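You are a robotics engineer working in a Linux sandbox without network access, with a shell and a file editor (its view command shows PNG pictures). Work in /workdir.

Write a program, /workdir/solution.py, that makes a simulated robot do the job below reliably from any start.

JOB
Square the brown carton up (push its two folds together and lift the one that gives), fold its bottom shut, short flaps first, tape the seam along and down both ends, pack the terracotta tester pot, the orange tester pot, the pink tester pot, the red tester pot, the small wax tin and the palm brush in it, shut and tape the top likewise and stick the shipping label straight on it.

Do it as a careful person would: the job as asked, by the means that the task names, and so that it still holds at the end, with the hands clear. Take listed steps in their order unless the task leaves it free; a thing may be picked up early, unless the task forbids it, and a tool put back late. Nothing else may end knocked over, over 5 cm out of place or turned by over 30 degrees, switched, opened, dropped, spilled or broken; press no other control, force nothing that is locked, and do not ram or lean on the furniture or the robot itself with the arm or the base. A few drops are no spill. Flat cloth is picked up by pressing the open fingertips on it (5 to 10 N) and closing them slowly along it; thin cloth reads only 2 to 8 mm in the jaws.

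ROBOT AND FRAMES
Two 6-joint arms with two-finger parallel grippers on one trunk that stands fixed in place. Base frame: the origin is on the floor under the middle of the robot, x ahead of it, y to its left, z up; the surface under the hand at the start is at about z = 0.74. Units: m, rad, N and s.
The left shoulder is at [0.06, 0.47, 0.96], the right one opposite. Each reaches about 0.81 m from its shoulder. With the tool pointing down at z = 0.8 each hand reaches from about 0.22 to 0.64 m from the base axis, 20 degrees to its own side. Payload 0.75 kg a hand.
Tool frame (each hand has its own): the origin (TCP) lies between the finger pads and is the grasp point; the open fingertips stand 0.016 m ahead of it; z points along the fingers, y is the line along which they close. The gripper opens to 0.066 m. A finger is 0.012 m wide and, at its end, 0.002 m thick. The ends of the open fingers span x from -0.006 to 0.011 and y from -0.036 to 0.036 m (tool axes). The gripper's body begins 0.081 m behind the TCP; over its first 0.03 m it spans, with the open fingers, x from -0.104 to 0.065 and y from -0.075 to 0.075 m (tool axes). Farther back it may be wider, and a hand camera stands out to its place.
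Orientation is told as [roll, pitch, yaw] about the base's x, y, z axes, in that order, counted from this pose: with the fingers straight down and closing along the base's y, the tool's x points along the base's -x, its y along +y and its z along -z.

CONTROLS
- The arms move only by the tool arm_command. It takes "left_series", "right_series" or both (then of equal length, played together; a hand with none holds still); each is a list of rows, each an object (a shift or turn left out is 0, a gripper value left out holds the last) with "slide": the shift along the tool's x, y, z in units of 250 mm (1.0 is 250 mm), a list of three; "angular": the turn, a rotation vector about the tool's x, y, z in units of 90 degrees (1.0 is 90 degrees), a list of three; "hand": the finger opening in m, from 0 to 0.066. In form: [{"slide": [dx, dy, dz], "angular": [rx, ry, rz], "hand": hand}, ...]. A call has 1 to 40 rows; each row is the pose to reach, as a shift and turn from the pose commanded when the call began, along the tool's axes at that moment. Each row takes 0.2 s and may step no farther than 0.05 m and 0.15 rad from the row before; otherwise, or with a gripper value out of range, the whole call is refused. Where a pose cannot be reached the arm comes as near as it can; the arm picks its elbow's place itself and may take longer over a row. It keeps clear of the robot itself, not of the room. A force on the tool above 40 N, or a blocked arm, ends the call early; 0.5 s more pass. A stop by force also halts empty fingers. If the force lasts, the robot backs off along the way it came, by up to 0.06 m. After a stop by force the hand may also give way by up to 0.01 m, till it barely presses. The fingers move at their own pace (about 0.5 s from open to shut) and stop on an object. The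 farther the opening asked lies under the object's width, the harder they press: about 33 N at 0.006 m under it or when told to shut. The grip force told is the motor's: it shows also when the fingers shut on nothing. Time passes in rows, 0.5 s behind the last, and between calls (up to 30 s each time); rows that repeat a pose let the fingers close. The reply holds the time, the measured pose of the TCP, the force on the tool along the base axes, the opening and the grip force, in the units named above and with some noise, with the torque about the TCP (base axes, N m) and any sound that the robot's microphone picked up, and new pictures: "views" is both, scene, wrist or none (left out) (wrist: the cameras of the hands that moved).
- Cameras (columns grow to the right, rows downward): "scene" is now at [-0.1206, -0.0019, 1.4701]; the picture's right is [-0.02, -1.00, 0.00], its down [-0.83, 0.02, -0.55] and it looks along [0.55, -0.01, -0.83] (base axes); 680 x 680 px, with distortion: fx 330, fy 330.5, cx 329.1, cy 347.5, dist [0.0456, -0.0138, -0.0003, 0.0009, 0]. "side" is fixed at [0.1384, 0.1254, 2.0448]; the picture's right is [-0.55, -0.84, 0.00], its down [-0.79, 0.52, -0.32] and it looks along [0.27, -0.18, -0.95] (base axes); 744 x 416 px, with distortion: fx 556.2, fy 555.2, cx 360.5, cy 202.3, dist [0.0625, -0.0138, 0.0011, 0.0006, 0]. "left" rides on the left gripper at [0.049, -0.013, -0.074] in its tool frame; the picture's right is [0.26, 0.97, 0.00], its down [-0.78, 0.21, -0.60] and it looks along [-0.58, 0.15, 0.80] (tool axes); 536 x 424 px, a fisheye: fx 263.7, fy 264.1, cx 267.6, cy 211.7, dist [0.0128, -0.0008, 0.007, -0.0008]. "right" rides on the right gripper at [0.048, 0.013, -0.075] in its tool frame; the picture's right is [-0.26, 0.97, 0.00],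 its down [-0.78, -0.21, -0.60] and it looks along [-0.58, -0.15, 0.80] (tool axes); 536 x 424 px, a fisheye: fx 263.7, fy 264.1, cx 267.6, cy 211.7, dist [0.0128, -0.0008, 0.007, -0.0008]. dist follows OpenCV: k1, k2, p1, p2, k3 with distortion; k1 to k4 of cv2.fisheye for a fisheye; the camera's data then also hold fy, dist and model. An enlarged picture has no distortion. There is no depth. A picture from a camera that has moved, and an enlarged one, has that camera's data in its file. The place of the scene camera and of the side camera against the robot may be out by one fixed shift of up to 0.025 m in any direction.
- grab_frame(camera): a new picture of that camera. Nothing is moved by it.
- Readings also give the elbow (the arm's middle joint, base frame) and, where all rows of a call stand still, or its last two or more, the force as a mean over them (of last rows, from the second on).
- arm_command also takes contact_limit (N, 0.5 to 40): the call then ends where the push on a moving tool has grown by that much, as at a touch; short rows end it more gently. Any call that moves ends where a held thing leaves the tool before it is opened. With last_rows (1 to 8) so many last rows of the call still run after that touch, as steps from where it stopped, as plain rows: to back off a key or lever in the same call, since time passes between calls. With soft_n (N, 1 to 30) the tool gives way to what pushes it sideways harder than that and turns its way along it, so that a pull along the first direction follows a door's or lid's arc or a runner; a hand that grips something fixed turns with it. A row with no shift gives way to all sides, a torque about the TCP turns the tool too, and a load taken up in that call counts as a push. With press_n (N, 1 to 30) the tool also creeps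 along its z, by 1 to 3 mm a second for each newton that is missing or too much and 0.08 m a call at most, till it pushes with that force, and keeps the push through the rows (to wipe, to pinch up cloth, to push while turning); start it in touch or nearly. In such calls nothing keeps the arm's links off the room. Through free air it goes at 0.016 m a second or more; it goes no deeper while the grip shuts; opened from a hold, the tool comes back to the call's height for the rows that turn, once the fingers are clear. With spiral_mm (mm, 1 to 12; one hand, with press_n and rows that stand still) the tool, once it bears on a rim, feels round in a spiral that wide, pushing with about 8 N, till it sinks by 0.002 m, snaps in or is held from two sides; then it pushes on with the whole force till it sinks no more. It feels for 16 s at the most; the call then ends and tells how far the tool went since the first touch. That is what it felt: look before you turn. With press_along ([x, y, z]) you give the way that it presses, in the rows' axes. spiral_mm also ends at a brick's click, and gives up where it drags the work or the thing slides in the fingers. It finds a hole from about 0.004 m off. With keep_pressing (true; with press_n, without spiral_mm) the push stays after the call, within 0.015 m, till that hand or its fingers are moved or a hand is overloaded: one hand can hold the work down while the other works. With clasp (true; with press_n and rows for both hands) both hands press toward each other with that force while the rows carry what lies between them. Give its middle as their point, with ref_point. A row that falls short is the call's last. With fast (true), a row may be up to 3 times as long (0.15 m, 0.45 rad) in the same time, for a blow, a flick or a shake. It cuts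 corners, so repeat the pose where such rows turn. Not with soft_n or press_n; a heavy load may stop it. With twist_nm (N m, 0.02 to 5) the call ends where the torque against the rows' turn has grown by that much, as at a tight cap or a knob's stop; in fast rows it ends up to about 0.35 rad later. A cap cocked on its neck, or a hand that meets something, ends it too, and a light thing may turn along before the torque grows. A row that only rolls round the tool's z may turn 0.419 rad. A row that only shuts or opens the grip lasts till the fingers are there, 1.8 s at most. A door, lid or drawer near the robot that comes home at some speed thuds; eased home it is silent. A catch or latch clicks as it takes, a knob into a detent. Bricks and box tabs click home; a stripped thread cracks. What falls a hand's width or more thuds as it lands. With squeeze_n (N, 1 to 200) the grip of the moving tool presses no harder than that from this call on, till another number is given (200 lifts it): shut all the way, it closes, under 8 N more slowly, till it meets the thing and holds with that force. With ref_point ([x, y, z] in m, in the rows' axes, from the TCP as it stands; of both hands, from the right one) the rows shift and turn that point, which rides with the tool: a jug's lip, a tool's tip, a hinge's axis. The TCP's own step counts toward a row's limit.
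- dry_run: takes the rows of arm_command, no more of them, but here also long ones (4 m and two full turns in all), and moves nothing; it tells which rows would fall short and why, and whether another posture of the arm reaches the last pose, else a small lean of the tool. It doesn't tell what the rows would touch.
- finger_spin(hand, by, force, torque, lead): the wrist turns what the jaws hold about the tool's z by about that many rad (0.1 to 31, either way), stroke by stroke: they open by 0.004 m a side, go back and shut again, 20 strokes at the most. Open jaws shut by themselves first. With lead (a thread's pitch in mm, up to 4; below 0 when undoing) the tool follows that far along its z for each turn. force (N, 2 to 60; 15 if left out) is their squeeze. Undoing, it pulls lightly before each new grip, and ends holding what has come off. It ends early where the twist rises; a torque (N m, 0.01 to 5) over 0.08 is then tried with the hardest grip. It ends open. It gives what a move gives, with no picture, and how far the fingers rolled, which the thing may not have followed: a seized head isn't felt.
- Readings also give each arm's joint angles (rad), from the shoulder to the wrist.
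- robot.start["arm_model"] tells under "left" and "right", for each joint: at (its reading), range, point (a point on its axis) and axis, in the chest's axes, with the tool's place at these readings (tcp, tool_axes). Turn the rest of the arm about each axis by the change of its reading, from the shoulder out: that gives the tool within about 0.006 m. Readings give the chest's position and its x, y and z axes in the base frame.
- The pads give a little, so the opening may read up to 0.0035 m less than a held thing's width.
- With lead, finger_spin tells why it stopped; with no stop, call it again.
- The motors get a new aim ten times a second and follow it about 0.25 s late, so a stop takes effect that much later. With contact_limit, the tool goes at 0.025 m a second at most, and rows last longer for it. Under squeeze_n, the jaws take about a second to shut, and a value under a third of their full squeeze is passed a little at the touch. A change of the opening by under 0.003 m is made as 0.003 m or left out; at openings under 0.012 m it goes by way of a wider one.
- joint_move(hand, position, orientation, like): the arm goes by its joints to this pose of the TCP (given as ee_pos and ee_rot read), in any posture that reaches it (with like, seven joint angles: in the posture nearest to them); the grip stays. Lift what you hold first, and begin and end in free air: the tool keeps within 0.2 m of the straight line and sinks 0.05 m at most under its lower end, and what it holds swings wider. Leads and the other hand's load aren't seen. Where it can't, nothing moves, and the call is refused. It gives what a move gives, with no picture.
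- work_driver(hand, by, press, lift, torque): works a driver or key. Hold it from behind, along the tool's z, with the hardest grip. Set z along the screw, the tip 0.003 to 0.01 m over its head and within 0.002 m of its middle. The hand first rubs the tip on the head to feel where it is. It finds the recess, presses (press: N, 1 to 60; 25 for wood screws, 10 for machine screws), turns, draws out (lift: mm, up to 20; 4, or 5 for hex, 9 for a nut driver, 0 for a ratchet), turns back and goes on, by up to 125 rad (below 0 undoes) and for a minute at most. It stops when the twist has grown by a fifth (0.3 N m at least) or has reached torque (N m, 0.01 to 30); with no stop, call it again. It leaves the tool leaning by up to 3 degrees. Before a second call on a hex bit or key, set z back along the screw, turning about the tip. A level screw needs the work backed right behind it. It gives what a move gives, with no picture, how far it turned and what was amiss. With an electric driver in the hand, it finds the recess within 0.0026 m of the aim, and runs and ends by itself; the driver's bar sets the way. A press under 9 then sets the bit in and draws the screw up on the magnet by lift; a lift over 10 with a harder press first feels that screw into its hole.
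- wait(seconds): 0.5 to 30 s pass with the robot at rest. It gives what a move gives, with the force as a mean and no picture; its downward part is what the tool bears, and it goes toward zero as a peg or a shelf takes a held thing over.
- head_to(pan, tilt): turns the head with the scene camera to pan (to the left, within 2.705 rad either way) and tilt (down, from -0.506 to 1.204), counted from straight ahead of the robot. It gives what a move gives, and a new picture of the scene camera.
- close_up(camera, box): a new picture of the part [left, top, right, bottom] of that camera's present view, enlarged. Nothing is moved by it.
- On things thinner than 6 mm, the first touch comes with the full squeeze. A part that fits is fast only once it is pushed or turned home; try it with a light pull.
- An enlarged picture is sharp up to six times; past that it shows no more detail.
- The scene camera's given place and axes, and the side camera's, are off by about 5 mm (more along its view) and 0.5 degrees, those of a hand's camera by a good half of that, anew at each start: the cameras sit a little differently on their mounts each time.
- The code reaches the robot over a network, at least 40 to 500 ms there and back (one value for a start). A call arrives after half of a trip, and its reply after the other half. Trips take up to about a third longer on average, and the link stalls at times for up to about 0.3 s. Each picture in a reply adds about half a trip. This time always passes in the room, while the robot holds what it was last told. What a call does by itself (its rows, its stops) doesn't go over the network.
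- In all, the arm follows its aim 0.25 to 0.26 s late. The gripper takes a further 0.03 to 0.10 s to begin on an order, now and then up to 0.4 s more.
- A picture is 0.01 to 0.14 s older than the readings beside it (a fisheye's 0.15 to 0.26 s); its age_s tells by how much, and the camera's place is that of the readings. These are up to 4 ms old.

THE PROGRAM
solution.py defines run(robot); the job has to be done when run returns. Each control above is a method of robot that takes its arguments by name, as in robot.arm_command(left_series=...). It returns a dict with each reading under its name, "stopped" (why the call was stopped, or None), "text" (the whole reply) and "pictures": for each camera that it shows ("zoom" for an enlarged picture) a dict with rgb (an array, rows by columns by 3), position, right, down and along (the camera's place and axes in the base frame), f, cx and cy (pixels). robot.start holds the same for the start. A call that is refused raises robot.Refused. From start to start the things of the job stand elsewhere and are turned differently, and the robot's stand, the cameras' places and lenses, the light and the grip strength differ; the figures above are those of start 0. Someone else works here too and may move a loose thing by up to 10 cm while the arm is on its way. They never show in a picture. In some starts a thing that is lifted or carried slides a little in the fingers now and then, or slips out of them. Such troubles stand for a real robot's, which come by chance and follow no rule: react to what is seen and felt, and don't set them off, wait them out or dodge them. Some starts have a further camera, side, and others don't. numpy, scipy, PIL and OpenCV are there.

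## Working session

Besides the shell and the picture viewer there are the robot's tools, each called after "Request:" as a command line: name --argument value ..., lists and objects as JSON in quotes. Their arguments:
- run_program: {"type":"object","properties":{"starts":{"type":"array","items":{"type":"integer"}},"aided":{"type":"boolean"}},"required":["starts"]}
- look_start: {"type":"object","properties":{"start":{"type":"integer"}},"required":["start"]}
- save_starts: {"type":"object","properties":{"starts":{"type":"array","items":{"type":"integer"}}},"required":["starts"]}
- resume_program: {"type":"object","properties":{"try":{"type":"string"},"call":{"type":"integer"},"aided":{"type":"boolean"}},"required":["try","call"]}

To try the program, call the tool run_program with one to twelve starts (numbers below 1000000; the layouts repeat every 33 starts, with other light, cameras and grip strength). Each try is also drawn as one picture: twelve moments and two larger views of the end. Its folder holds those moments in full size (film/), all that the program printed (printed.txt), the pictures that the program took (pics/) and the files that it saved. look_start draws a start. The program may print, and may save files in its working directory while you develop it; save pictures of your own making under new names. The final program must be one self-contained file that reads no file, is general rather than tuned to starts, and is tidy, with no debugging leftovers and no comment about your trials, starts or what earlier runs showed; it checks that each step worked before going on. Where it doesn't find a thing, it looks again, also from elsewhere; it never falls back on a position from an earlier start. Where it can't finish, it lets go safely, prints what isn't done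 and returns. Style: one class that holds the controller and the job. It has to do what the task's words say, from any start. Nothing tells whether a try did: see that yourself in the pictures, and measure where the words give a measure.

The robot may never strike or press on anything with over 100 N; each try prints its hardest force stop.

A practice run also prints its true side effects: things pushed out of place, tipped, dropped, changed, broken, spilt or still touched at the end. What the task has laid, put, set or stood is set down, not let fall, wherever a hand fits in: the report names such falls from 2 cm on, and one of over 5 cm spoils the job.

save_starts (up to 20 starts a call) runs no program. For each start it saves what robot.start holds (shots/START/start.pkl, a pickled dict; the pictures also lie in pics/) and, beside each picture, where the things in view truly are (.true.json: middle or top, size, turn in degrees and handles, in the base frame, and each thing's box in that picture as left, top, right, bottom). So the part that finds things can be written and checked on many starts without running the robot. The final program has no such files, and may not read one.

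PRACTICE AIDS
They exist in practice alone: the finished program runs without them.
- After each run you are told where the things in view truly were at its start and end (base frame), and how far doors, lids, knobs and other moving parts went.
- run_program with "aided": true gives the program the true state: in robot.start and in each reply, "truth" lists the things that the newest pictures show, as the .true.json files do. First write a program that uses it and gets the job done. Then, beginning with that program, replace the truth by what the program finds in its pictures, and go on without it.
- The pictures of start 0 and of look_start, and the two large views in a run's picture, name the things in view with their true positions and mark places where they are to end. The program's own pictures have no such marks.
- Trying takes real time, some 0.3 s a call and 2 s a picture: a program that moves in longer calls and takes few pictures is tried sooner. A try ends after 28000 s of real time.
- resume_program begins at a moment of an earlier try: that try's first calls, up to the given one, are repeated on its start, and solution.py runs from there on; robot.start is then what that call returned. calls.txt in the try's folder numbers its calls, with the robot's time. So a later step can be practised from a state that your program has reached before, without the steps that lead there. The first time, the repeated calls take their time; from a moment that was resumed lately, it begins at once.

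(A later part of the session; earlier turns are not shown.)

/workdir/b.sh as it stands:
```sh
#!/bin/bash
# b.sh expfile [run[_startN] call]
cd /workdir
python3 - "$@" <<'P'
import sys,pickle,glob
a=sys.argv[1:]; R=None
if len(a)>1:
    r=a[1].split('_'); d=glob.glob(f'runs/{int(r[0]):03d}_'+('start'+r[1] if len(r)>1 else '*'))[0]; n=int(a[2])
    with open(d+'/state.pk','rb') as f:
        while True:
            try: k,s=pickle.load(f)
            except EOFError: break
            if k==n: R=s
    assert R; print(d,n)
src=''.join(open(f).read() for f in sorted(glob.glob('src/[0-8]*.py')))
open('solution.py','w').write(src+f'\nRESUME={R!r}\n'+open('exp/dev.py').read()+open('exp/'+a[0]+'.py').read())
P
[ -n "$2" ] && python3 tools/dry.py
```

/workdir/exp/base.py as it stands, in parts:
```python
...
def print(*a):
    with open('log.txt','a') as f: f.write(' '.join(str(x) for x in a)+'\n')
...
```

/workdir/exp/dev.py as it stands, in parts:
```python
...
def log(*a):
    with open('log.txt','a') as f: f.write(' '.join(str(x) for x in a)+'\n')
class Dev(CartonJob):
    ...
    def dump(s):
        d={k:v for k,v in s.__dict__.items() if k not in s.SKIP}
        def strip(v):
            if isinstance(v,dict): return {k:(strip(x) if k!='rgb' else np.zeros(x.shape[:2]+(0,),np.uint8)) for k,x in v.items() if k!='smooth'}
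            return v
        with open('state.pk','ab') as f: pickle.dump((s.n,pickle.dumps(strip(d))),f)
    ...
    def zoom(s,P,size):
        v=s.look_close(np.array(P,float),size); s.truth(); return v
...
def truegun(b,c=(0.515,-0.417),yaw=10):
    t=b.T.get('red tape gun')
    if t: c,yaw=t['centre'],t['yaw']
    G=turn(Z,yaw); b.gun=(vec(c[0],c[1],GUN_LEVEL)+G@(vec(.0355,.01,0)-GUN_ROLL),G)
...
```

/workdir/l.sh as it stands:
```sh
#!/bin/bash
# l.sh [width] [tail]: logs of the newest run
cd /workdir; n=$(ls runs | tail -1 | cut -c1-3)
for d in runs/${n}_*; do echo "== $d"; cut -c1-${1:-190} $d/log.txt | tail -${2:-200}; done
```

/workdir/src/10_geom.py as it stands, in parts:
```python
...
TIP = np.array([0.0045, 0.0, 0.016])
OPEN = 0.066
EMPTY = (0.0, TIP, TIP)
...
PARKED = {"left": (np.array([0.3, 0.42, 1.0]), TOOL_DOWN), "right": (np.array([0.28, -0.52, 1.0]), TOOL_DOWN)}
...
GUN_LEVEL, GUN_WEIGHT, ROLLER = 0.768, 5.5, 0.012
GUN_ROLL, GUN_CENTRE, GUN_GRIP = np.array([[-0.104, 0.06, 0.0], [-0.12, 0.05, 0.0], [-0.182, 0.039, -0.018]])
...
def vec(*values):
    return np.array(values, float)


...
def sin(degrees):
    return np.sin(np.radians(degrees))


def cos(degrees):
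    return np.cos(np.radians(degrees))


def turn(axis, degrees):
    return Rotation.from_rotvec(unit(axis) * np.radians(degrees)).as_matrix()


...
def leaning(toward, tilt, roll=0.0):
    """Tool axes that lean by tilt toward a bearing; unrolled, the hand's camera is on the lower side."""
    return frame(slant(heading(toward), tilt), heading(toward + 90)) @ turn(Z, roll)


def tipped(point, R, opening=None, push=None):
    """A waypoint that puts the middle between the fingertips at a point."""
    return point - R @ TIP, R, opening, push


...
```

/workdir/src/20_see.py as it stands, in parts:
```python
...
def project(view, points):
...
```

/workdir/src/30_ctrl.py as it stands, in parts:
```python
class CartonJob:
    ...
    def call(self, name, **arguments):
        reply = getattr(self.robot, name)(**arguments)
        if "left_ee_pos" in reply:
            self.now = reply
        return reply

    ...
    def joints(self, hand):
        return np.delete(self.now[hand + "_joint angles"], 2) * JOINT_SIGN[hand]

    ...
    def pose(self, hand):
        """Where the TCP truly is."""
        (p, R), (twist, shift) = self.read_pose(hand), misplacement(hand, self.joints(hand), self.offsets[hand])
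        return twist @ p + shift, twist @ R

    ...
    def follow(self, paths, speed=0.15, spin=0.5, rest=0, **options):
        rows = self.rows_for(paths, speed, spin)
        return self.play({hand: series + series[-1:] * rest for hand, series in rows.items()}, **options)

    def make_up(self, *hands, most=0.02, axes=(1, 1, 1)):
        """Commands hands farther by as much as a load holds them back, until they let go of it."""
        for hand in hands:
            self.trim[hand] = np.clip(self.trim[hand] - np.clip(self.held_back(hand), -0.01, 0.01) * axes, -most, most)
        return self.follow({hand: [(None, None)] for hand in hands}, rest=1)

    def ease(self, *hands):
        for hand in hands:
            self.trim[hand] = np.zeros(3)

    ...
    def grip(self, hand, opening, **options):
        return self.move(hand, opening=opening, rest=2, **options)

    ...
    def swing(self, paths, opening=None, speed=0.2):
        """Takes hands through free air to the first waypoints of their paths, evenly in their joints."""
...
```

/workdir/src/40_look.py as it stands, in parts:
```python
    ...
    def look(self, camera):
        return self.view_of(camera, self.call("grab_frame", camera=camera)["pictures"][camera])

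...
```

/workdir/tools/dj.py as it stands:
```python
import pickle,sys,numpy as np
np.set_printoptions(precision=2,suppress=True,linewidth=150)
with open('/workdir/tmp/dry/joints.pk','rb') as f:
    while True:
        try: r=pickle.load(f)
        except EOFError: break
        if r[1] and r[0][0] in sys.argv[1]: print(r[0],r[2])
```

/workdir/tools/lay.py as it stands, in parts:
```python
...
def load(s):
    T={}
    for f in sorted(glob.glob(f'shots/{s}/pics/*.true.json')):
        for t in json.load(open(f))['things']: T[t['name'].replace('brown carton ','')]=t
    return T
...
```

View /workdir/tmp/m.png

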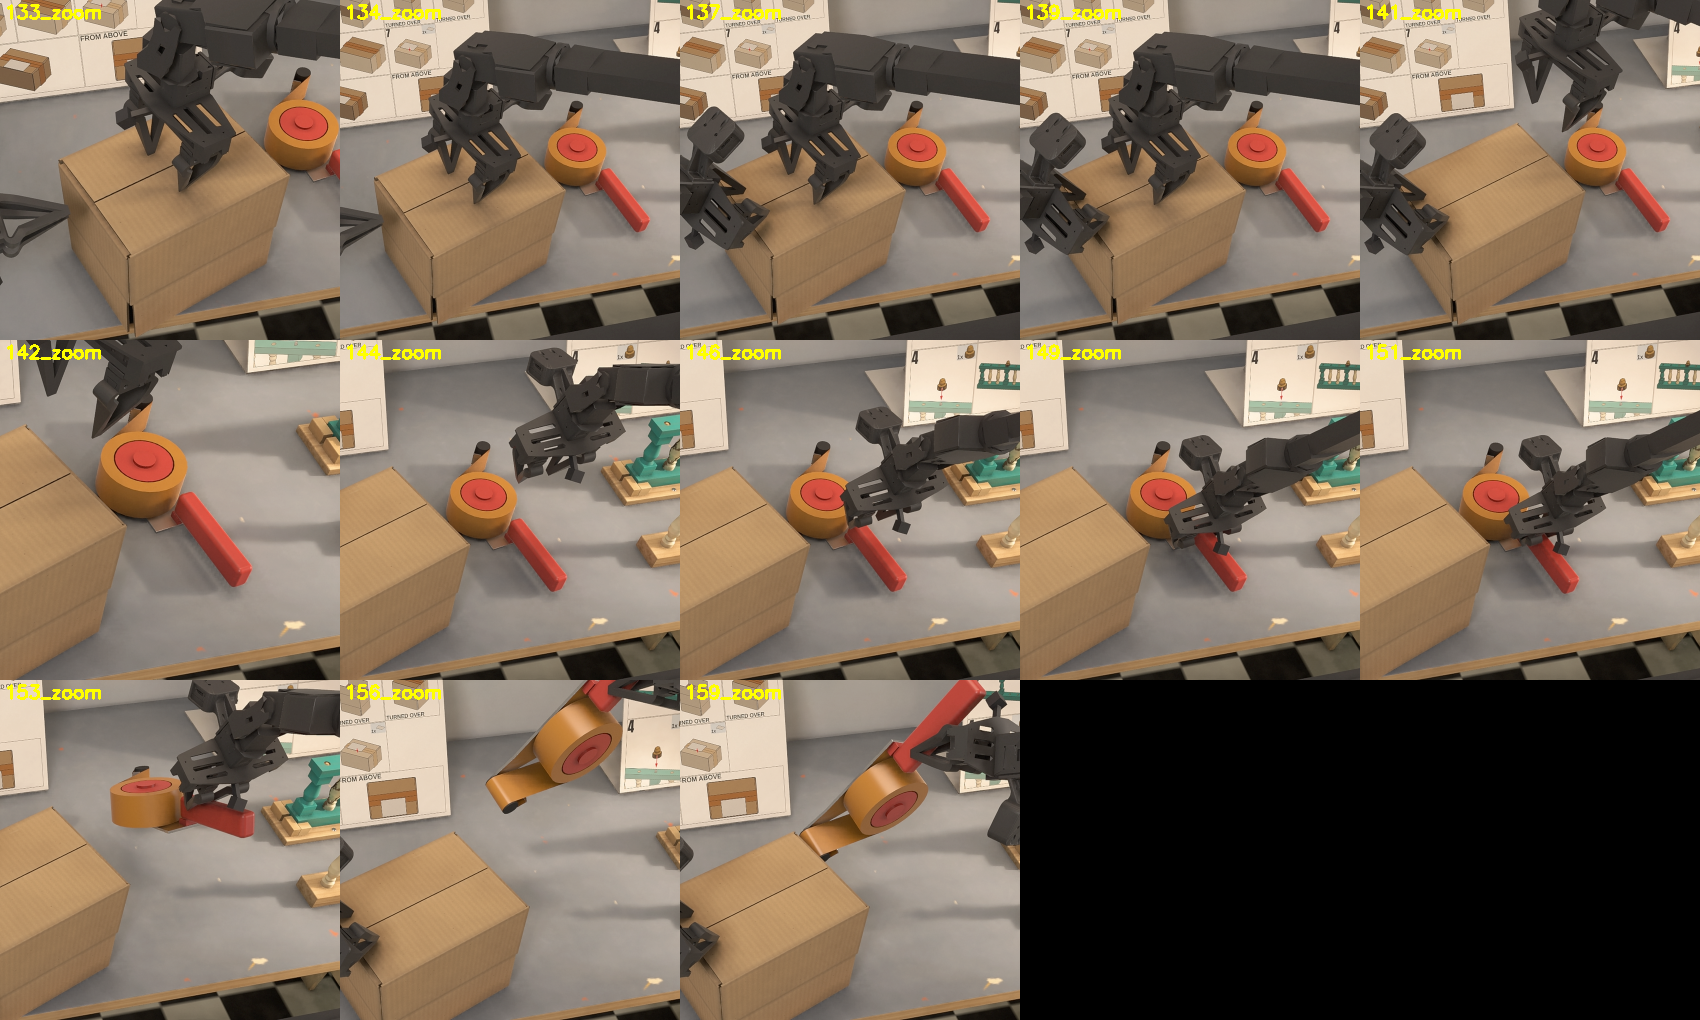

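```bash
cd /workdir && ls runs/051_start22/pics | tail -12; python3 - <<'P'
import json,glob
for f in sorted(glob.glob('runs/051_start22/pics/*true.json'))[-8:]+sorted(glob.glob('shots/1[0-3]/pics/*side.true.json')):
    t=json.load(open(f))
    for x in (t if isinstance(t,list) else t['things']):
        if 'gun' in x['name']: print(f[-24:],x)
P
cat src/20_see.py
```

```text
146_zoom.json
146_zoom.png
149_zoom.json
149_zoom.png
151_zoom.json
151_zoom.png
153_zoom.json
153_zoom.png
156_zoom.json
156_zoom.png
159_zoom.json
159_zoom.png


# ---------------------------------------------------------------------- pictures
# A view is a picture's dict with two more entries: the camera's true place "p" and axes "R".

def project(view, points):
    c = (np.asarray(points, float) - view["p"]) @ view["R"]
    k, model = view.get("dist"), view.get("model")
    if model == "fisheye":
        r = np.hypot(c[..., 0], c[..., 1]) + 1e-12
        t = np.arctan2(r, c[..., 2])
        x, y = (c[..., i] / r * t * (1 + k[0] * t ** 2 + k[1] * t ** 4 + k[2] * t ** 6 + k[3] * t ** 8) for i in (0, 1))
    else:
        x, y = (c[..., i] / np.maximum(c[..., 2], 1e-4) for i in (0, 1))
        if model:
            r2 = np.minimum(x * x + y * y, 2.5)
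            g = 1 + k[0] * r2 + k[1] * r2 ** 2 + k[4] * r2 ** 3
            x, y = x * g + 2 * k[2] * x * y + k[3] * (r2 + 2 * x * x), y * g + k[2] * (r2 + 2 * y * y) + 2 * k[3] * x * y
    return np.stack([view["cx"] + view["f"] * x, view["cy"] + view.get("fy", view["f"]) * y], axis=-1)


def sample(image, uv):
    """The image's values at pixel places, not-a-number outside it."""
    uv = np.asarray(uv, np.float32)
    flat = uv.reshape(-1, 2)
    flat = np.pad(flat, ((0, -len(flat) % 256), (0, 0))).reshape(-1, 256, 2)
    values = cv2.remap(image, flat, None, cv2.INTER_LINEAR, borderValue=(np.nan,) * 4)
    return values.reshape(-1, *image.shape[2:])[:uv.size // 2].reshape(uv.shape[:-1] + image.shape[2:])


def level_grid(x0, x1, y0, y1, z, step):
    xs, ys = np.meshgrid(np.arange(x0, x1, step), np.arange(y0, y1, step), indexing="ij")
    return np.stack([xs, ys, np.full_like(xs, z)], axis=-1)


def smooth(view):
    if "smooth" not in view:
        view["smooth"] = cv2.GaussianBlur(view["rgb"].astype(np.float32), (0, 0), 0.7)
    return view["smooth"]


def warmth(rgb):
    return (rgb[..., 0] - rgb[..., 2]) / (rgb.sum(axis=-1) + 20)


def edge_normals(view, points, along, outward):
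    """Pixel places of points on edges, and the picture's directions across these edges."""
    uv = project(view, points)
    normals = (project(view, points + 0.001 * along) - uv)[:, ::-1] * [1, -1]
    normals /= np.linalg.norm(normals, axis=1, keepdims=True) + 1e-9
    side = np.einsum("ij,ij->i", project(view, points + 0.001 * outward) - uv, normals)
    return uv, normals * np.where(side < 0, -1, 1)[:, None]


def peaks(strength, steps):
    """For each row: where it is greatest, between the steps, and how great."""
    rows = np.arange(len(strength))
    best = np.clip(strength.argmax(axis=1), 2, strength.shape[1] - 3)
    near = np.clip(strength[rows[:, None], best[:, None] + np.arange(-2, 3)], 0, None) ** 2 + 1e-9
    return (near * steps[best[:, None] + np.arange(-2, 3)]).sum(axis=1) / near.sum(axis=1), strength[rows, best]


def flat_outline():
    """Points round the flat carton: place from its middle, outward direction, lowest and highest level."""
    half, rim, rows = (LENGTH + WIDTH) / 2, HEIGHT / 2 + FLAP, []
    for side in (-1, 1):
        rows += [(d, side * rim, 0, side, np.nan, CARD if d < 0 else FLAT_TOP)
                 for d in np.arange(0.012 - half, half - 0.006, 0.006) if not -0.04 < d < -0.02]
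        rows += [(side * (half - SLOT / 2 * (abs(w) > HEIGHT / 2)), w, side, 0,
                  *((FLAT_TOP - 2 * CARD, FLAT_TOP) if side > 0 else (0, 2 * CARD)))
                 for w in np.arange(-0.12, 0.121, 0.006) if abs(abs(w) - HEIGHT / 2) > 0.007]
    rows = np.array(rows)
    rows[(rows[:, 3] != 0) & (rows[:, 0] > -0.03), 5] = FLAT_TOP
    return rows


def flat_edges(view, place, reach):
    """Matches the flat carton's outline: points in its own axes, the pixels found for them, the edges' normals."""
    rows, axes = flat_outline(), about_z(place[2])
    middle = vec(place[0], place[1], TABLE)
    outward = np.c_[rows[:, 2:4], np.zeros(len(rows))] @ axes.T
    facing = np.einsum("ij,ij->i", view["p"] - middle - rows[:, :2] @ axes[:, :2].T, outward) > 0
    own = np.c_[rows[:, :2], np.where(facing, rows[:, 4], rows[:, 5])]
    sharp = np.isfinite(own[:, 2])
    own[~sharp, 2] = rows[~sharp, 5] if reach > 12 else 0
    uv, normals = edge_normals(view, middle + own @ axes.T, np.cross(Z, outward), outward)
    steps = np.arange(-reach - 2, reach + 2.01, 0.5)
    colours = sample(smooth(view), uv[:, None] + steps[None, :, None] * normals[:, None])
    warm, light = warmth(colours), colours.sum(axis=-1)
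    fall = np.nan_to_num(warm[:, :-4] - warm[:, 4:], nan=-1)
    fall[~(light[:, 4:] > 0.4 * light[:, :-4])] = -1
    across, strength = peaks(fall, steps[2:-2])
    good = (strength > 0.05) & (sharp | (reach > 12))
    return own[good], (uv + across[:, None] * normals)[good], normals[good]


def find_flat(view):
    """The flat carton's middle and the heading (rad) from its low fold to its raised one; None if not in view."""
    step = 0.003
    grid = level_grid(0.1, 0.9, -0.75, 0.45, TABLE + 0.01, step)
    top = np.nan_to_num(sample(smooth(view), project(view, grid)))
    tone = top / table_colour(view)
    brown = ((warmth(tone * 100) > 0.1) & (np.abs(tone[..., 1] / (tone.mean(axis=-1) + 1e-6) - 1) < 0.08)
             & (tone.mean(axis=-1) > 0.6)).astype(np.float32)
    reach = np.arange(-90, 91) * step
    best = (0.0, None)
    for yaw in np.radians(np.arange(-180, 0, 3.0)):
        u, v = (np.abs(reach[:, None] * a[0] + reach[None] * a[1]) for a in about_z(yaw).T[:2])
        beyond = np.maximum(u - (LENGTH + WIDTH) / 2, v - HEIGHT / 2 - FLAP)
        shape = (np.where(beyond < 0, 1, np.where(beyond < 0.02, -1, 0)) / np.sum(beyond < 0)).astype(np.float32)
        score = cv2.filter2D(brown, -1, shape, borderType=cv2.BORDER_CONSTANT)
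        if score.max() > best[0]:
            best = (score.max(), vec(*grid.reshape(-1, 3)[score.argmax(), :2], yaw))
    if best[0] < 0.6:
        return None
    place, axes = best[1], about_z(best[1][2])
    along = np.arange(-0.05, 0.0501, 0.001)
    across = np.r_[-0.12:-0.06:0.005, 0.06:0.12:0.005]
    strips = vec(*place[:2], TABLE + FLAT_TOP) + along[:, None, None] * axes[:, 0] + across[None, :, None] * axes[:, 1]
    light = np.nan_to_num(sample(smooth(view), project(view, strips))).sum(axis=-1).mean(axis=1)
    dip = cv2.blur(light[None], (25, 1))[0] - cv2.blur(light[None], (5, 1))[0]
    if dip[along > 0.02].max() > dip[along < -0.02].max():
        place[2] += np.pi
    return place


def table_colour(view):
    """The bare table's colour: the commonest one on the part of it before the robot."""
    colours = sample(smooth(view), project(view, level_grid(0.25, 0.68, -0.72, 0.2, TABLE, 0.006))).reshape(-1, 3)
    colours = colours[np.isfinite(colours).all(axis=1)]
    light = colours.sum(axis=1)
    colours = colours[light > 0.5 * np.median(light)]
    warm = warmth(colours)
    return np.median(colours[warm < np.percentile(warm, 35)], axis=0)


def misplacement(hand, q, offsets):
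    """The turn and shift that take what rides on a hand from where it is read to where it is."""
    (p, R), (true_p, true_R) = arm_chain(hand, q)[:2], arm_chain(hand, q + offsets)[:2]
    return true_R @ R.T, true_p - true_R @ R.T @ p


def set_place(view, offsets, mounts):
    """Gives a view its camera's true place, from the joints' offsets and the cameras' seats on their mounts."""
    camera = view["camera"]
    u, _, v = np.linalg.svd(np.array([view["right"], view["down"], view["along"]]).T)
    p, R = np.array(view["position"]) + u @ v @ mounts[camera][:3], u @ v
    if camera in HANDS:
        twist, shift = misplacement(camera, view["q"], offsets[camera])
        p, R = twist @ p + shift, twist @ R
    view["p"], view["R"] = p, R @ Rotation.from_rotvec(mounts[camera][3:]).as_matrix()
    return view


def finger_edges(view, offsets, reach):
    """Matches the ends of the open fingers in their hand's picture: tool points, pixels found, normals."""
    own, along, outward = [], [], []
    for side in (-1, 1):
        corners = FINGER_END * [1, side, 1]
        for a, b, count in ((corners[0], corners[1], 8), (corners[2], corners[3], 4), (corners[3], corners[4], 8)):
            own += [a + t * (b - a) for t in np.linspace(0.15, 0.85, count)]
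            along += [unit(b - a)] * count
            outward += [unit((a + b) / 2 - corners.mean(axis=0))] * count
    p, R = arm_chain(view["camera"], view["q"] + offsets[view["camera"]])[:2]
    uv, normals = edge_normals(view, p + np.array(own) @ R.T, np.array(along) @ R.T, np.array(outward) @ R.T)
    steps = np.arange(-reach - 2, reach + 2.01, 0.5)
    light = sample(smooth(view), uv[:, None] + steps[None, :, None] * normals[:, None]).sum(axis=-1)
    across, strength = peaks(np.nan_to_num(light[:, 4:] - light[:, :-4]) * (light[:, :-4] < 200), steps[2:-2])
    good = strength > 70
    return np.array(own)[good], (uv + across[:, None] * normals)[good], normals[good]


def calibrate(views, place):
    """Fits the flat carton's place, the joints' offsets and the cameras' seats to the carton and the fingers."""
    seat, joints = [0.002, 0.002, 0.003] + [0.005] * 3, [0.04, 0.01, 0.012, 0.07, 0.05, 0.06]
    spread = np.array([0.03, 0.03, 0.05] + joints * 2 + seat * 2 + [0.02] * 3 + [0.009] * 3)
    on_hands = [view for view in views if view["camera"] in HANDS]

    def unpack(x):
        at, offsets = place + x[:3], dict(zip(HANDS, x[3:15].reshape(2, 6)))
        mounts = dict(zip(HANDS + ("scene",), x[15:].reshape(3, 6)))
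        for view in views:
            set_place(view, offsets, mounts)
        return at, offsets, mounts

    def misses(x):
        at, offsets, _ = unpack(x)
        frames = [(vec(at[0], at[1], TABLE), about_z(at[2]))] * len(views)
        frames += [arm_chain(view["camera"], view["q"] + offsets[view["camera"]])[:2] for view in on_hands]
        return [np.einsum("ij,ij->i", project(view, p + own @ R.T) - found, normals)
                for view, (p, R), (own, found, normals) in zip(views + on_hands, frames, matches)]

    def cost(x):
        miss = np.concatenate(misses(x)) / tolerance
        return np.r_[np.sign(miss) * tolerance * np.sqrt(np.log1p(miss ** 2)), 3 * x / spread]

    x = np.zeros(len(spread))
    for reach in (50, 35, 18, 8, 4):
        at, offsets, _ = unpack(x)
        matches = [flat_edges(view, at, reach) for view in views]
        matches += [finger_edges(view, offsets, min(reach, 14)) for view in on_hands]
        tolerance = reach / (2 if reach > 20 else 4)
        x = least_squares(cost, x, x_scale=spread, max_nfev=12).x
    return (*unpack(x), [int(np.sum(np.abs(miss) < 1.5)) for miss in misses(x)[:len(views)]])
```

```bash
cd /workdir && grep -l gun shots/*/pics/*.true.json | head -40 | tr '\n' ' '; python3 - <<'P'
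import json,glob
for f in sorted(glob.glob('shots/*/pics/*.true.json')):
    t=json.load(open(f))
    for x in (t if isinstance(t,list) else t['things']):
        if 'gun' in x['name']: print(f[6:],x)
P
cat tools/v.py tools/lib.py; cat runs/051_start22/pics/159_zoom.json | head -c 600
```

```text
#!/usr/bin/env python3
"""v.py RUN id x y z size [id ...]: crops round a point, with marks for extra points given as p=x,y,z"""
import sys,glob,cv2,numpy as np
sys.path.insert(0,'tools'); from cam import Cam
a=[x for x in sys.argv[1:] if not x.startswith('p=')]; pts=[eval(x[2:]) for x in sys.argv[1:] if x.startswith('p=')]
d=sorted(glob.glob('runs/*'))[-1] if a[0]=='last' else glob.glob(f'runs/{int(a[0]):03d}_*')[0]
P=np.array(eval(a[1])); size=float(a[2]); ims=[]
for i in a[3:]:
    f=glob.glob(f'{d}/pics/{int(i):03d}_*.png')[0]; c=Cam.load(f); u,v=c.proj(P); k=600/(c.f*size/np.linalg.norm(P-c.p))
    im=cv2.warpAffine(c.rgb[...,::-1],np.array([[k,0,300-k*u],[0,k,300-k*v]]),(600,600),flags=cv2.INTER_CUBIC); im=(255*(im/255.)**0.7).astype(np.uint8)
    for p in pts:
        q=(c.proj(np.array(p))-[u,v])*k+300; cv2.drawMarker(im,(int(q[0]),int(q[1])),(0,255,0),0,10,1)
    cv2.putText(im,i,(4,18),0,0.6,(0,255,255),2); ims.append(im)
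cv2.imwrite('tmp/m.png',np.hstack(ims))
import glob,json,pickle,sys,os,time
for f in sorted(glob.glob('/workdir/src/[0-8]*.py')): pass
exec(''.join(open(f).read() for f in sorted(glob.glob('/workdir/src/[0-8]*.py'))))
np.set_printoptions(precision=3,suppress=True,linewidth=170)
def plain(pic):
    v=dict(pic); v['p']=np.array(pic['position'],float); u,_,w=np.linalg.svd(np.array([pic['right'],pic['down'],pic['along']],float).T); v['R']=u@w; return v
def loadview(path):
    path=path.replace('.png',''); d=json.load(open(path+'.json')); d['rgb']=cv2.imread(path+'.png')[...,::-1].copy(); return plain(d)
def truth(s):
    T={}
    for f in sorted(glob.glob(f'/workdir/shots/{s}/pics/*.true.json')):
        for t in json.load(open(f))['things']: T[t['name'].replace('brown carton ','')]=t
    return T
{"position": [-0.1159, -0.0185, 1.4775], "right": [-0.1986, -0.9801, 0.0], "down": [-0.7683, 0.1557, -0.6209], "along": [0.6086, -0.1233, -0.7839], "f": 1169.2, "cx": 113.0, "cy": 505.9, "age_s": 0.128}
```

```bash
cd /workdir && python3 - <<'P'
import cv2,numpy as np
ims=[cv2.imread(f'runs/051_start22/pics/{i}_zoom.png') for i in (151,153,159)]
print(ims[0].shape)
crop=lambda im,x,y,s: cv2.resize((255*(im[y:y+s,x:x+s]/255.)**0.6).astype(np.uint8),(600,600),interpolation=cv2.INTER_CUBIC)
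h=ims[0].shape[0]; k=h/340
cv2.imwrite('tmp/m.png',np.hstack([crop(ims[0],int(90*k),int(80*k),int(190*k)),crop(ims[1],int(100*k),0,int(190*k)),crop(ims[2],int(150*k),0,int(190*k))]))
P
```

```text
(680, 680, 3)
```

View /workdir/tmp/m.png

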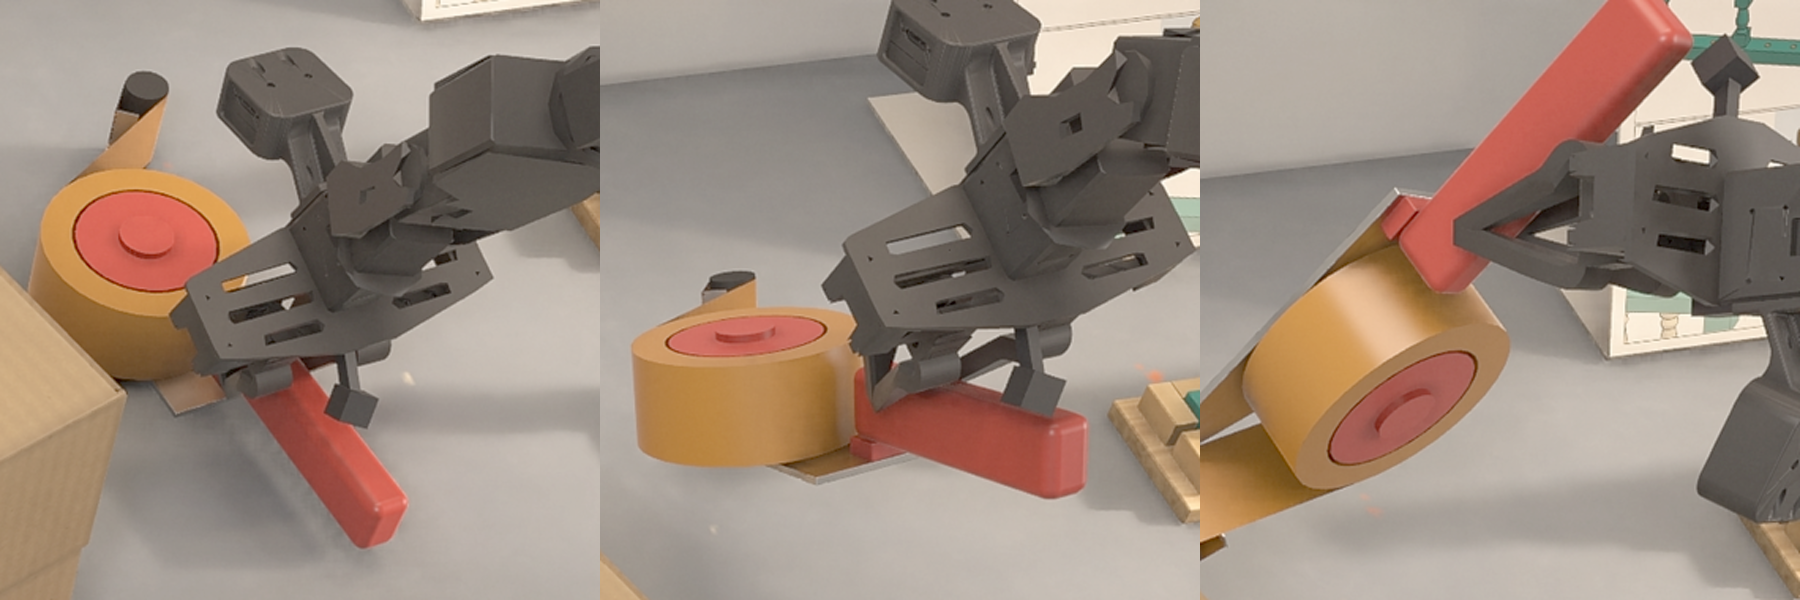

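```bash
cd /workdir && cat > exp/e37.py <<'E'
def script(b):
    self=b; V=[]
    W=(vec(.48,-.42,.80),.36); b.watch=None
    b.swing({'right':[PARKED['right']]},OPEN)
    V.append(b.zoom(*W)); log(b.T.get('red tape gun'))
    for goal in (tipped(vec(.50,-.42,.9),leaning(10,0)),tipped(vec(.60,-.44,.86),leaning(10,0)),tipped(vec(.56,-.50,.84),leaning(70,30))):
        b.swing({'right':[goal]}); V.append(b.look('right'))
    pickle.dump(V,open('V.pk','wb'))
    for t,z in ((30,.752),(38,.758),(43,.764)):
        b.swing({'right':[tipped(vec(.42,-.5,.92),leaning(0,20))]},OPEN)
        b.zoom(*W); truegun(b)
        roller,G=b.gun; R=G@leaning(0,t); tips=roller+G@vec(-.182,.032,z-GUN_LEVEL)
        b.swing({'right':[tipped(tips+.08*Z,R)]},.05)
        b.swing({'right':[tipped(tips+.03*Z,R)]},.05)
        b.follow({'right':[tipped(tips,R)]},speed=.06); b.make_up('right')
        b.grip('right',0.0); b.zoom(*W); rel(b); log(b.joints('right'))
        b.carried['right']=(4.0,R.T@G@(GUN_CENTRE-GUN_GRIP)+TIP,TIP)
        b.swing({'right':[tipped(tips+.06*Z,R)]},speed=.05); b.zoom(*W); rel(b)
        b.call('wait',seconds=20); b.zoom(*W); rel(b)
        b.swing({'right':[tipped(tips+.002*Z,R)]},speed=.05); b.carried['right']=EMPTY; b.ease('right')
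        b.grip('right',.05); b.swing({'right':[tipped(tips+.08*Z,R)]},.05)
def rel(b):
    t=b.T.get('red tape gun')
    if not t: return
    p,R=b.pose('right'); log('   gun in tool',np.round(R.T@(vec(*t['centre'])-p-R@TIP)*1000,1),'tilt',t['tilt'],'yaw',t['yaw'])
E
./b.sh e37 51 110; python3 tools/dj.py r
```

```text
runs/051_start22 110
DRY #123: joint step 0.44
DRY #131: joint step 1.02
DRY #152: joint step 0.36
DRY t=154 ok
right [-0.18 -0.43  2.19 -0.11  1.35 -0.18]
right [ 0.17  0.37  1.52 -0.11  1.2  -0.01]
right [ 0.1   0.76  0.98 -0.11  1.35 -0.08]
right [-0.23  0.57  1.47  0.49  1.07 -1.73]
right [-0.05 -0.13  2.16 -0.06  0.71 -0.08]
right [ 0.08  0.18  2.22  0.22  0.2  -0.4 ]
right [ 0.08  0.33  2.25  0.89  0.06 -1.08]
right [ 0.08  0.42  2.24  2.06  0.07 -2.26]
right [ 0.08  0.41  2.23  1.82  0.06 -2.02]
right [ 0.08  0.41  2.23  1.82  0.06 -2.02]
right [ 0.08  0.2   2.21  0.35  0.14 -0.52]
right [ 0.08  0.4   2.24 -1.27 -0.12  1.08]
right [ 0.08  0.42  2.25 -1.14 -0.11  0.96]
right [ 0.08  0.16  2.21  0.22  0.2  -0.4 ]
right [-0.06 -0.13  2.15 -0.06  0.71 -0.08]
right [ 0.07  0.15  2.32  1.41  0.07 -1.6 ]
right [ 0.07  0.31  2.34  2.53  0.18 -2.73]
right [ 0.07  0.42  2.32  2.69  0.27 -2.9 ]
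right [ 0.07  0.4   2.3   2.62  0.23 -2.82]
right [ 0.07  0.4   2.3   2.62  0.23 -2.82]
right [ 0.07  0.18  2.28  1.7   0.09 -1.87]
right [ 0.07  0.39  2.31 -0.51 -0.3   0.32]
right [ 0.07  0.41  2.34 -0.46 -0.32  0.26]
right [ 0.07  0.13  2.31 -1.73 -0.12  1.55]
right [-0.06 -0.13  2.15 -0.06  0.71 -0.09]
right [ 0.06  0.14  2.38 -0.85 -0.2   0.66]
right [ 0.06  0.31  2.4  -0.46 -0.36  0.26]
right [ 0.06  0.42  2.38 -0.38 -0.46  0.17]
right [ 0.06  0.41  2.38 -0.39 -0.46  0.18]
right [ 0.06  0.41  2.38 -0.39 -0.46  0.18]
right [ 0.06  0.17  2.39 -0.65 -0.27  0.46]
right [ 0.06  0.4   2.38 -0.39 -0.47  0.19]
right [ 0.06  0.41  2.38 -0.38 -0.45  0.17]
right [ 0.06  0.12  2.37 -0.85 -0.19  0.66]
```

Request:
resume_program --try "051_start22" --call 110 --aided true

```text
start 22: the program ran to its end; ended at 326 s after 22 calls; force stops 0; side effects: kit carton back bottom is still touched; kit carton front bottom is still touched; kit gun is still touched; picture: runs/052_start22/film.png
truly, at the start (base frame, m): brown carton middle [0.48, -0.005, 0.742], turned -90.0 degrees; terracotta tester pot middle [0.656, 0.117, 0.766], turned 44.0 degrees; brown carton inside top [0.435, -0.005, 0.823], turned -90.0 degrees; orange tester pot middle [0.316, 0.181, 0.766], turned 121.0 degrees; pink tester pot middle [0.449, 0.139, 0.766], turned -119.0 degrees; red tester pot middle [0.467, 0.268, 0.766], turned -69.0 degrees; small wax tin middle [0.548, 0.328, 0.754], turned -126.0 degrees; palm brush middle [0.35, 0.31, 0.771], turned 65.0 degrees; shipping label middle [0.64, 0.225, 0.815], turned -90.0 degrees; brown carton left bottom flap middle [0.393, 0.025, 0.748], turned to 0.0 degrees (shut 90.0, open 0.0); brown carton front bottom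 flap middle [0.389, -0.005, 0.742], turned to 0.0 degrees (shut 90.0, open 0.0); brown carton left wall middle [0.48, 0.025, 0.748], turned to 2.0 degrees (shut 90.0, open 0.0); brown carton back bottom flap middle [0.389, -0.165, 0.751], turned to 0.0 degrees (shut 90.0, open 0.0); brown carton back wall middle [0.48, -0.165, 0.751], turned to 178.0 degrees (shut 90.0, open 0.0); brown carton left top flap middle [0.567, 0.025, 0.748], turned to 0.0 degrees (shut 90.0, open 0.0); brown carton front top flap middle [0.571, -0.005, 0.742], turned to 0.0 degrees (shut 90.0, open 0.0)
truly, at the end (base frame, m): brown carton middle [0.307, -0.18, 0.873], turned -69.0 degrees; terracotta tester pot middle [0.656, 0.117, 0.766], turned 44.0 degrees; brown carton inside top [0.383, -0.149, 0.918], turned -69.0 degrees; orange tester pot middle [0.316, 0.181, 0.766], turned 121.0 degrees; pink tester pot middle [0.449, 0.139, 0.766], turned -119.0 degrees; red tester pot middle [0.467, 0.268, 0.766], turned -69.0 degrees; small wax tin middle [0.548, 0.328, 0.754], turned -126.0 degrees; palm brush middle [0.35, 0.31, 0.771], turned 65.0 degrees; shipping label middle [0.64, 0.225, 0.815], turned -90.0 degrees; brown carton left bottom flap middle [0.357, -0.083, 0.918], turned to 90.0 degrees (shut 90.0, open 0.0); red tape gun middle [0.52, -0.407, 0.78], turned 11.0 degrees; brown carton left wall middle [0.344, -0.046, 0.87], turned to 89.7 degrees (shut 90.0, open 0.0); brown carton front bottom flap middle [0.344, -0.164, 0.924], turned to 90.3 degrees (shut 90.0, open 0.0); brown carton back bottom flap middle [0.421, -0.135, 0.925], turned to 90.3 degrees (shut 90.0, open 0.0); brown carton back wall middle [0.46, -0.122, 0.875], turned to 90.3 degrees (shut 90.0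, open 0.0); brown carton left top flap middle [0.346, -0.048, 0.783], turned to -0.0 degrees (shut 90.0, open 0.0)
truly, parts that move: brown carton left bottom flap turns from 90 (shut) to 0 (open) degrees: 0 at the start, 0 to 90 on the way, 90 at the end; brown carton front bottom flap turns from 90 (shut) to 0 (open) degrees: 0 at the start, 0 to 90.3 on the way, 90.3 at the end; brown carton left wall turns from 90 (shut) to 0 (open) degrees: 2 at the start, 2 to 89.7 on the way, 89.7 at the end; brown carton back bottom flap turns from 90 (shut) to 0 (open) degrees: 0 at the start, 0 to 90.3 on the way, 90.3 at the end; brown carton back wall turns from 90 (shut) to 0 (open) degrees: 178 at the start, 90.3 to 178 on the way, 90.3 at the end; brown carton left top flap turns from 90 (shut) to 0 (open) degrees: 0 at the start, 0 to 0 on the way, -0 at the end; brown carton front top flap turns from 90 (shut) to 0 (open) degrees: 0 at the start, -2.5 to 0 on the way, -2.5 at the end; brown carton right bottom flap turns from 90 (shut) to 0 (open) degrees: 89.6 at the start, 89.6 to 90 on the way, 90 at the end
```

```bash
cd /workdir && ./l.sh 270 95 | sed 's/@\([0-9]*\) brown carton[^|]*|/@\1/; s/| Bb.*//'; python3 tools/m.py last -c 5 -s 340
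```

```text
== runs/052_start22
#111 t=271 r tip=[ 0.276 -0.518  0.979] d=[ 0  2 -5] dR=[1 0 0] F=[6 1 2] o=65.5 g=0
  @112 Bb=90 Bw=90 Fb=90 Lb=90 Lt=-0 Lw=90 Rb=90
None
#113 t=274 r tip=[ 0.499 -0.419  0.897] d=[-1  1 -3] dR=[2 0 0] F=[-10  -2   0] o=65.5 g=0
#115 t=276 r tip=[ 0.598 -0.439  0.856] d=[-2  1 -4] dR=[1 0 0] F=[-14  -2   0] o=65.5 g=0
#117 t=282 r tip=[ 0.561 -0.498  0.835] d=[ 1  2 -5] dR=[ 1  0 -1] F=[11 -2 -4] o=65.5 g=0
#119 t=287 r tip=[ 0.421 -0.498  0.916] d=[ 1  2 -4] dR=[ 1 -1  0] F=[ 8 -2  1] o=65.5 g=0
  @120 Bb=90 Bw=90 Fb=90 Lb=90 Lt=-0 Lw=90 Rb=90
#121 t=289 r tip=[ 0.478 -0.437  0.83 ] d=[ 1  5 -2] dR=[1 0 0] F=[2 0 4] o=49.6 g=0
#122 t=291 r tip=[ 0.477 -0.436  0.78 ] d=[ 1  6 -2] dR=[1 0 0] F=[ 1 -1  1] o=49.6 g=0
#123 t=293 r tip=[ 0.476 -0.435  0.75 ] d=[ 0  7 -2] dR=[1 0 0] F=[-2 -1  3] o=49.6 g=0
#124 t=294 r tip=[ 0.477 -0.44   0.75 ] d=[ 1  2 -2] dR=[1 0 1] F=[ 2  1 -2] o=49.6 g=0
#125 t=295 r tip=[ 0.476 -0.44   0.749] d=[ 0  3 -3] dR=[1 0 1] F=[ 1  1 -1] o=21.9 g=33
  @126 red tape gun [0.514, -0.416, 0.769] y10.0 t0 
   gun in tool [-45.5  16.5   4.4] tilt 0 yaw 10.0
[ 0.07   0.438  2.243  1.977  0.091 -2.178]
#127 t=300 r tip=[ 0.479 -0.441  0.812] d=[3 1 0] dR=[ 2 -1  0] F=[ 2  1 -8] o=21.7 g=33
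  @128 red tape gun [0.52, -0.417, 0.83] y11.0 t6 
   gun in tool [-47.1  17.    8.3] tilt 6 yaw 11.0
  @130 red tape gun [0.522, -0.417, 0.834] y10.0 t5 
   gun in tool [-46.6  18.    8.1] tilt 5 yaw 10.0
#131 t=326 r tip=[ 0.482 -0.431  0.761] d=[ 6 11  7] dR=[ 4 -2  1] F=[-2  1  1] o=21.9 g=33
UNTWIST right [ 0.031  0.419  2.246 -1.029 -0.083  0.904] [ 0.068  0.417  2.25   1.983  0.14  -2.161]
Traceback (most recent call last):
  File "solution.py", line 871, in run
  File "solution.py", line 943, in script
  File "solution.py", line 556, in swing
  File "solution.py", line 861, in untwist
  File "solution.py", line 562, in untwist
  File "solution.py", line 845, in call
  File "solution.py", line 405, in call
Refused: it found no way there; nothing moved
runs/052_start22 9
```

View /workdir/tmp/m.png

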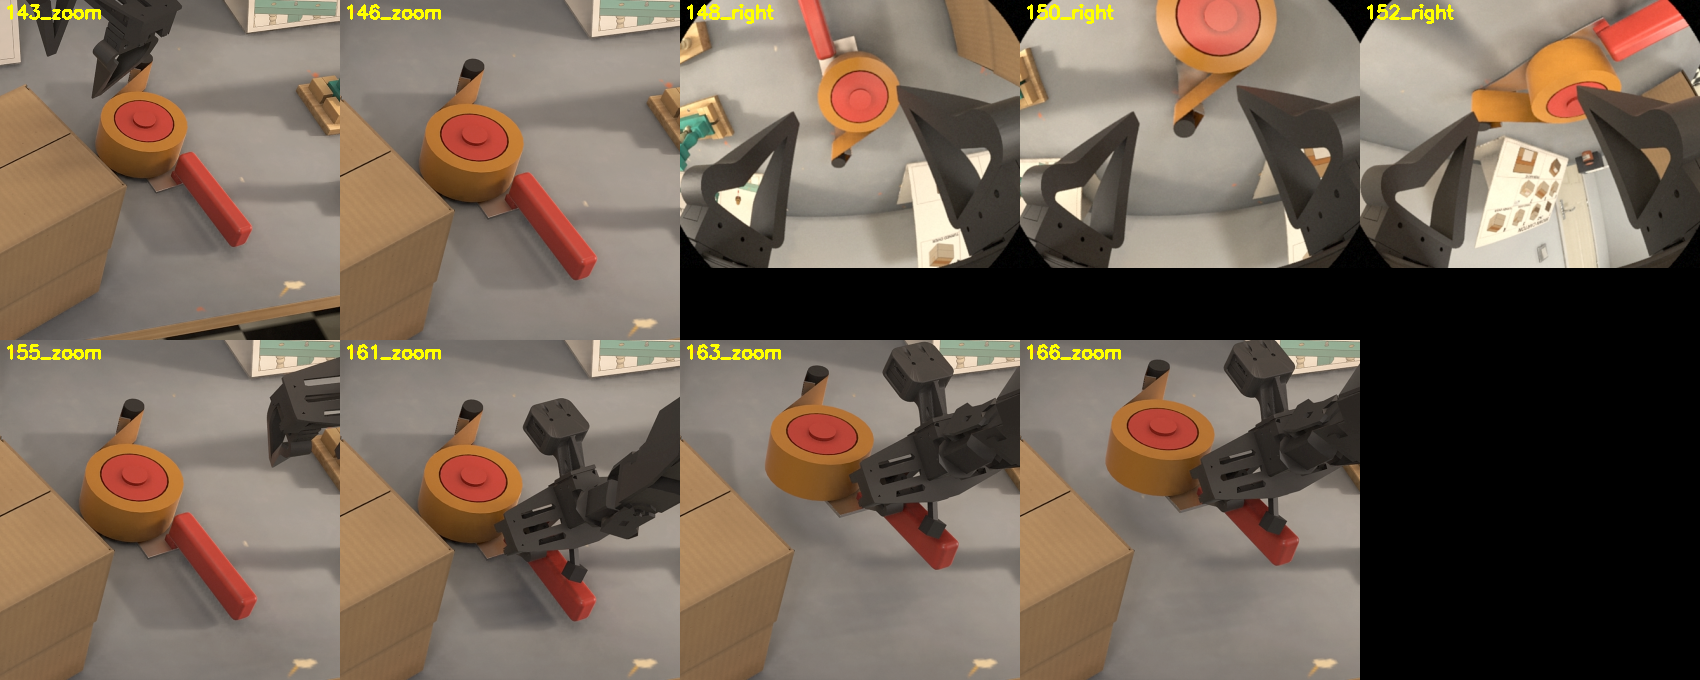

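```bash
cd /workdir && cat > tools/gunov.py <<'E'
import sys; sys.path.insert(0,'/workdir/tools')
from lib import *
def circle(c,r,z,n=48): return np.array([[c[0]+r*cos(a),c[1]+r*sin(a),z] for a in np.linspace(0,360,n)])
def overlay(v,lines,P,size,S=640,gam=.7):
    u=project(v,P); k=S/(v['f']*size/np.linalg.norm(P-v['p']))
    im=cv2.warpAffine(np.ascontiguousarray(v['rgb'][...,::-1]),np.array([[k,0,S/2-k*u[0]],[0,k,S/2-k*u[1]]]),(S,S),flags=cv2.INTER_CUBIC); im=(255*(im/255.)**gam).astype(np.uint8)
    for L in lines:
        L=np.array(L); L=np.concatenate([np.linspace(a,b,6) for a,b in zip(L,L[1:])]) if len(L)<20 else L
        cv2.polylines(im,[(((project(v,L)-u)*k+S/2)*16).astype(np.int32)],False,(0,255,0),1,cv2.LINE_AA,4)
    return im
def box(x0,x1,y0,y1,z0,z1):
    return [[(x0,y0,z),(x1,y0,z),(x1,y1,z),(x0,y1,z),(x0,y0,z)] for z in(z0,z1)]
def gunlines():
    return [circle((0,0),.012,z) for z in(-.025,.025)]+[circle((-.104,.06),.0525,z) for z in(-.024,.024)]+[circle((-.104,.06),.036,.025)]+box(-.291,-.166,.021,.043,-.017,.017)+[[(-.016,.026,-.025),(-.016,.026,.025)]]
if __name__=='__main__':
    V=pickle.load(open('runs/052_start22/V.pk','rb')); G=turn(Z,10); o=vec(.515,-.417,.768)+G@(vec(.0355,.01,0)-GUN_ROLL)
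    L=[o+np.array(l)@G.T for l in gunlines()]
    cv2.imwrite('tmp/m.png',np.vstack([np.hstack([overlay(v,L,o+G@vec(-x,.04,0),s,800) for v,x,s in r]) for r in ([(V[0],.13,.33),(V[1],.13,.36)],[(V[2],.04,.2),(V[3],.1,.3)])]))
E
python3 tools/gunov.py
```

```text
(no output)
```

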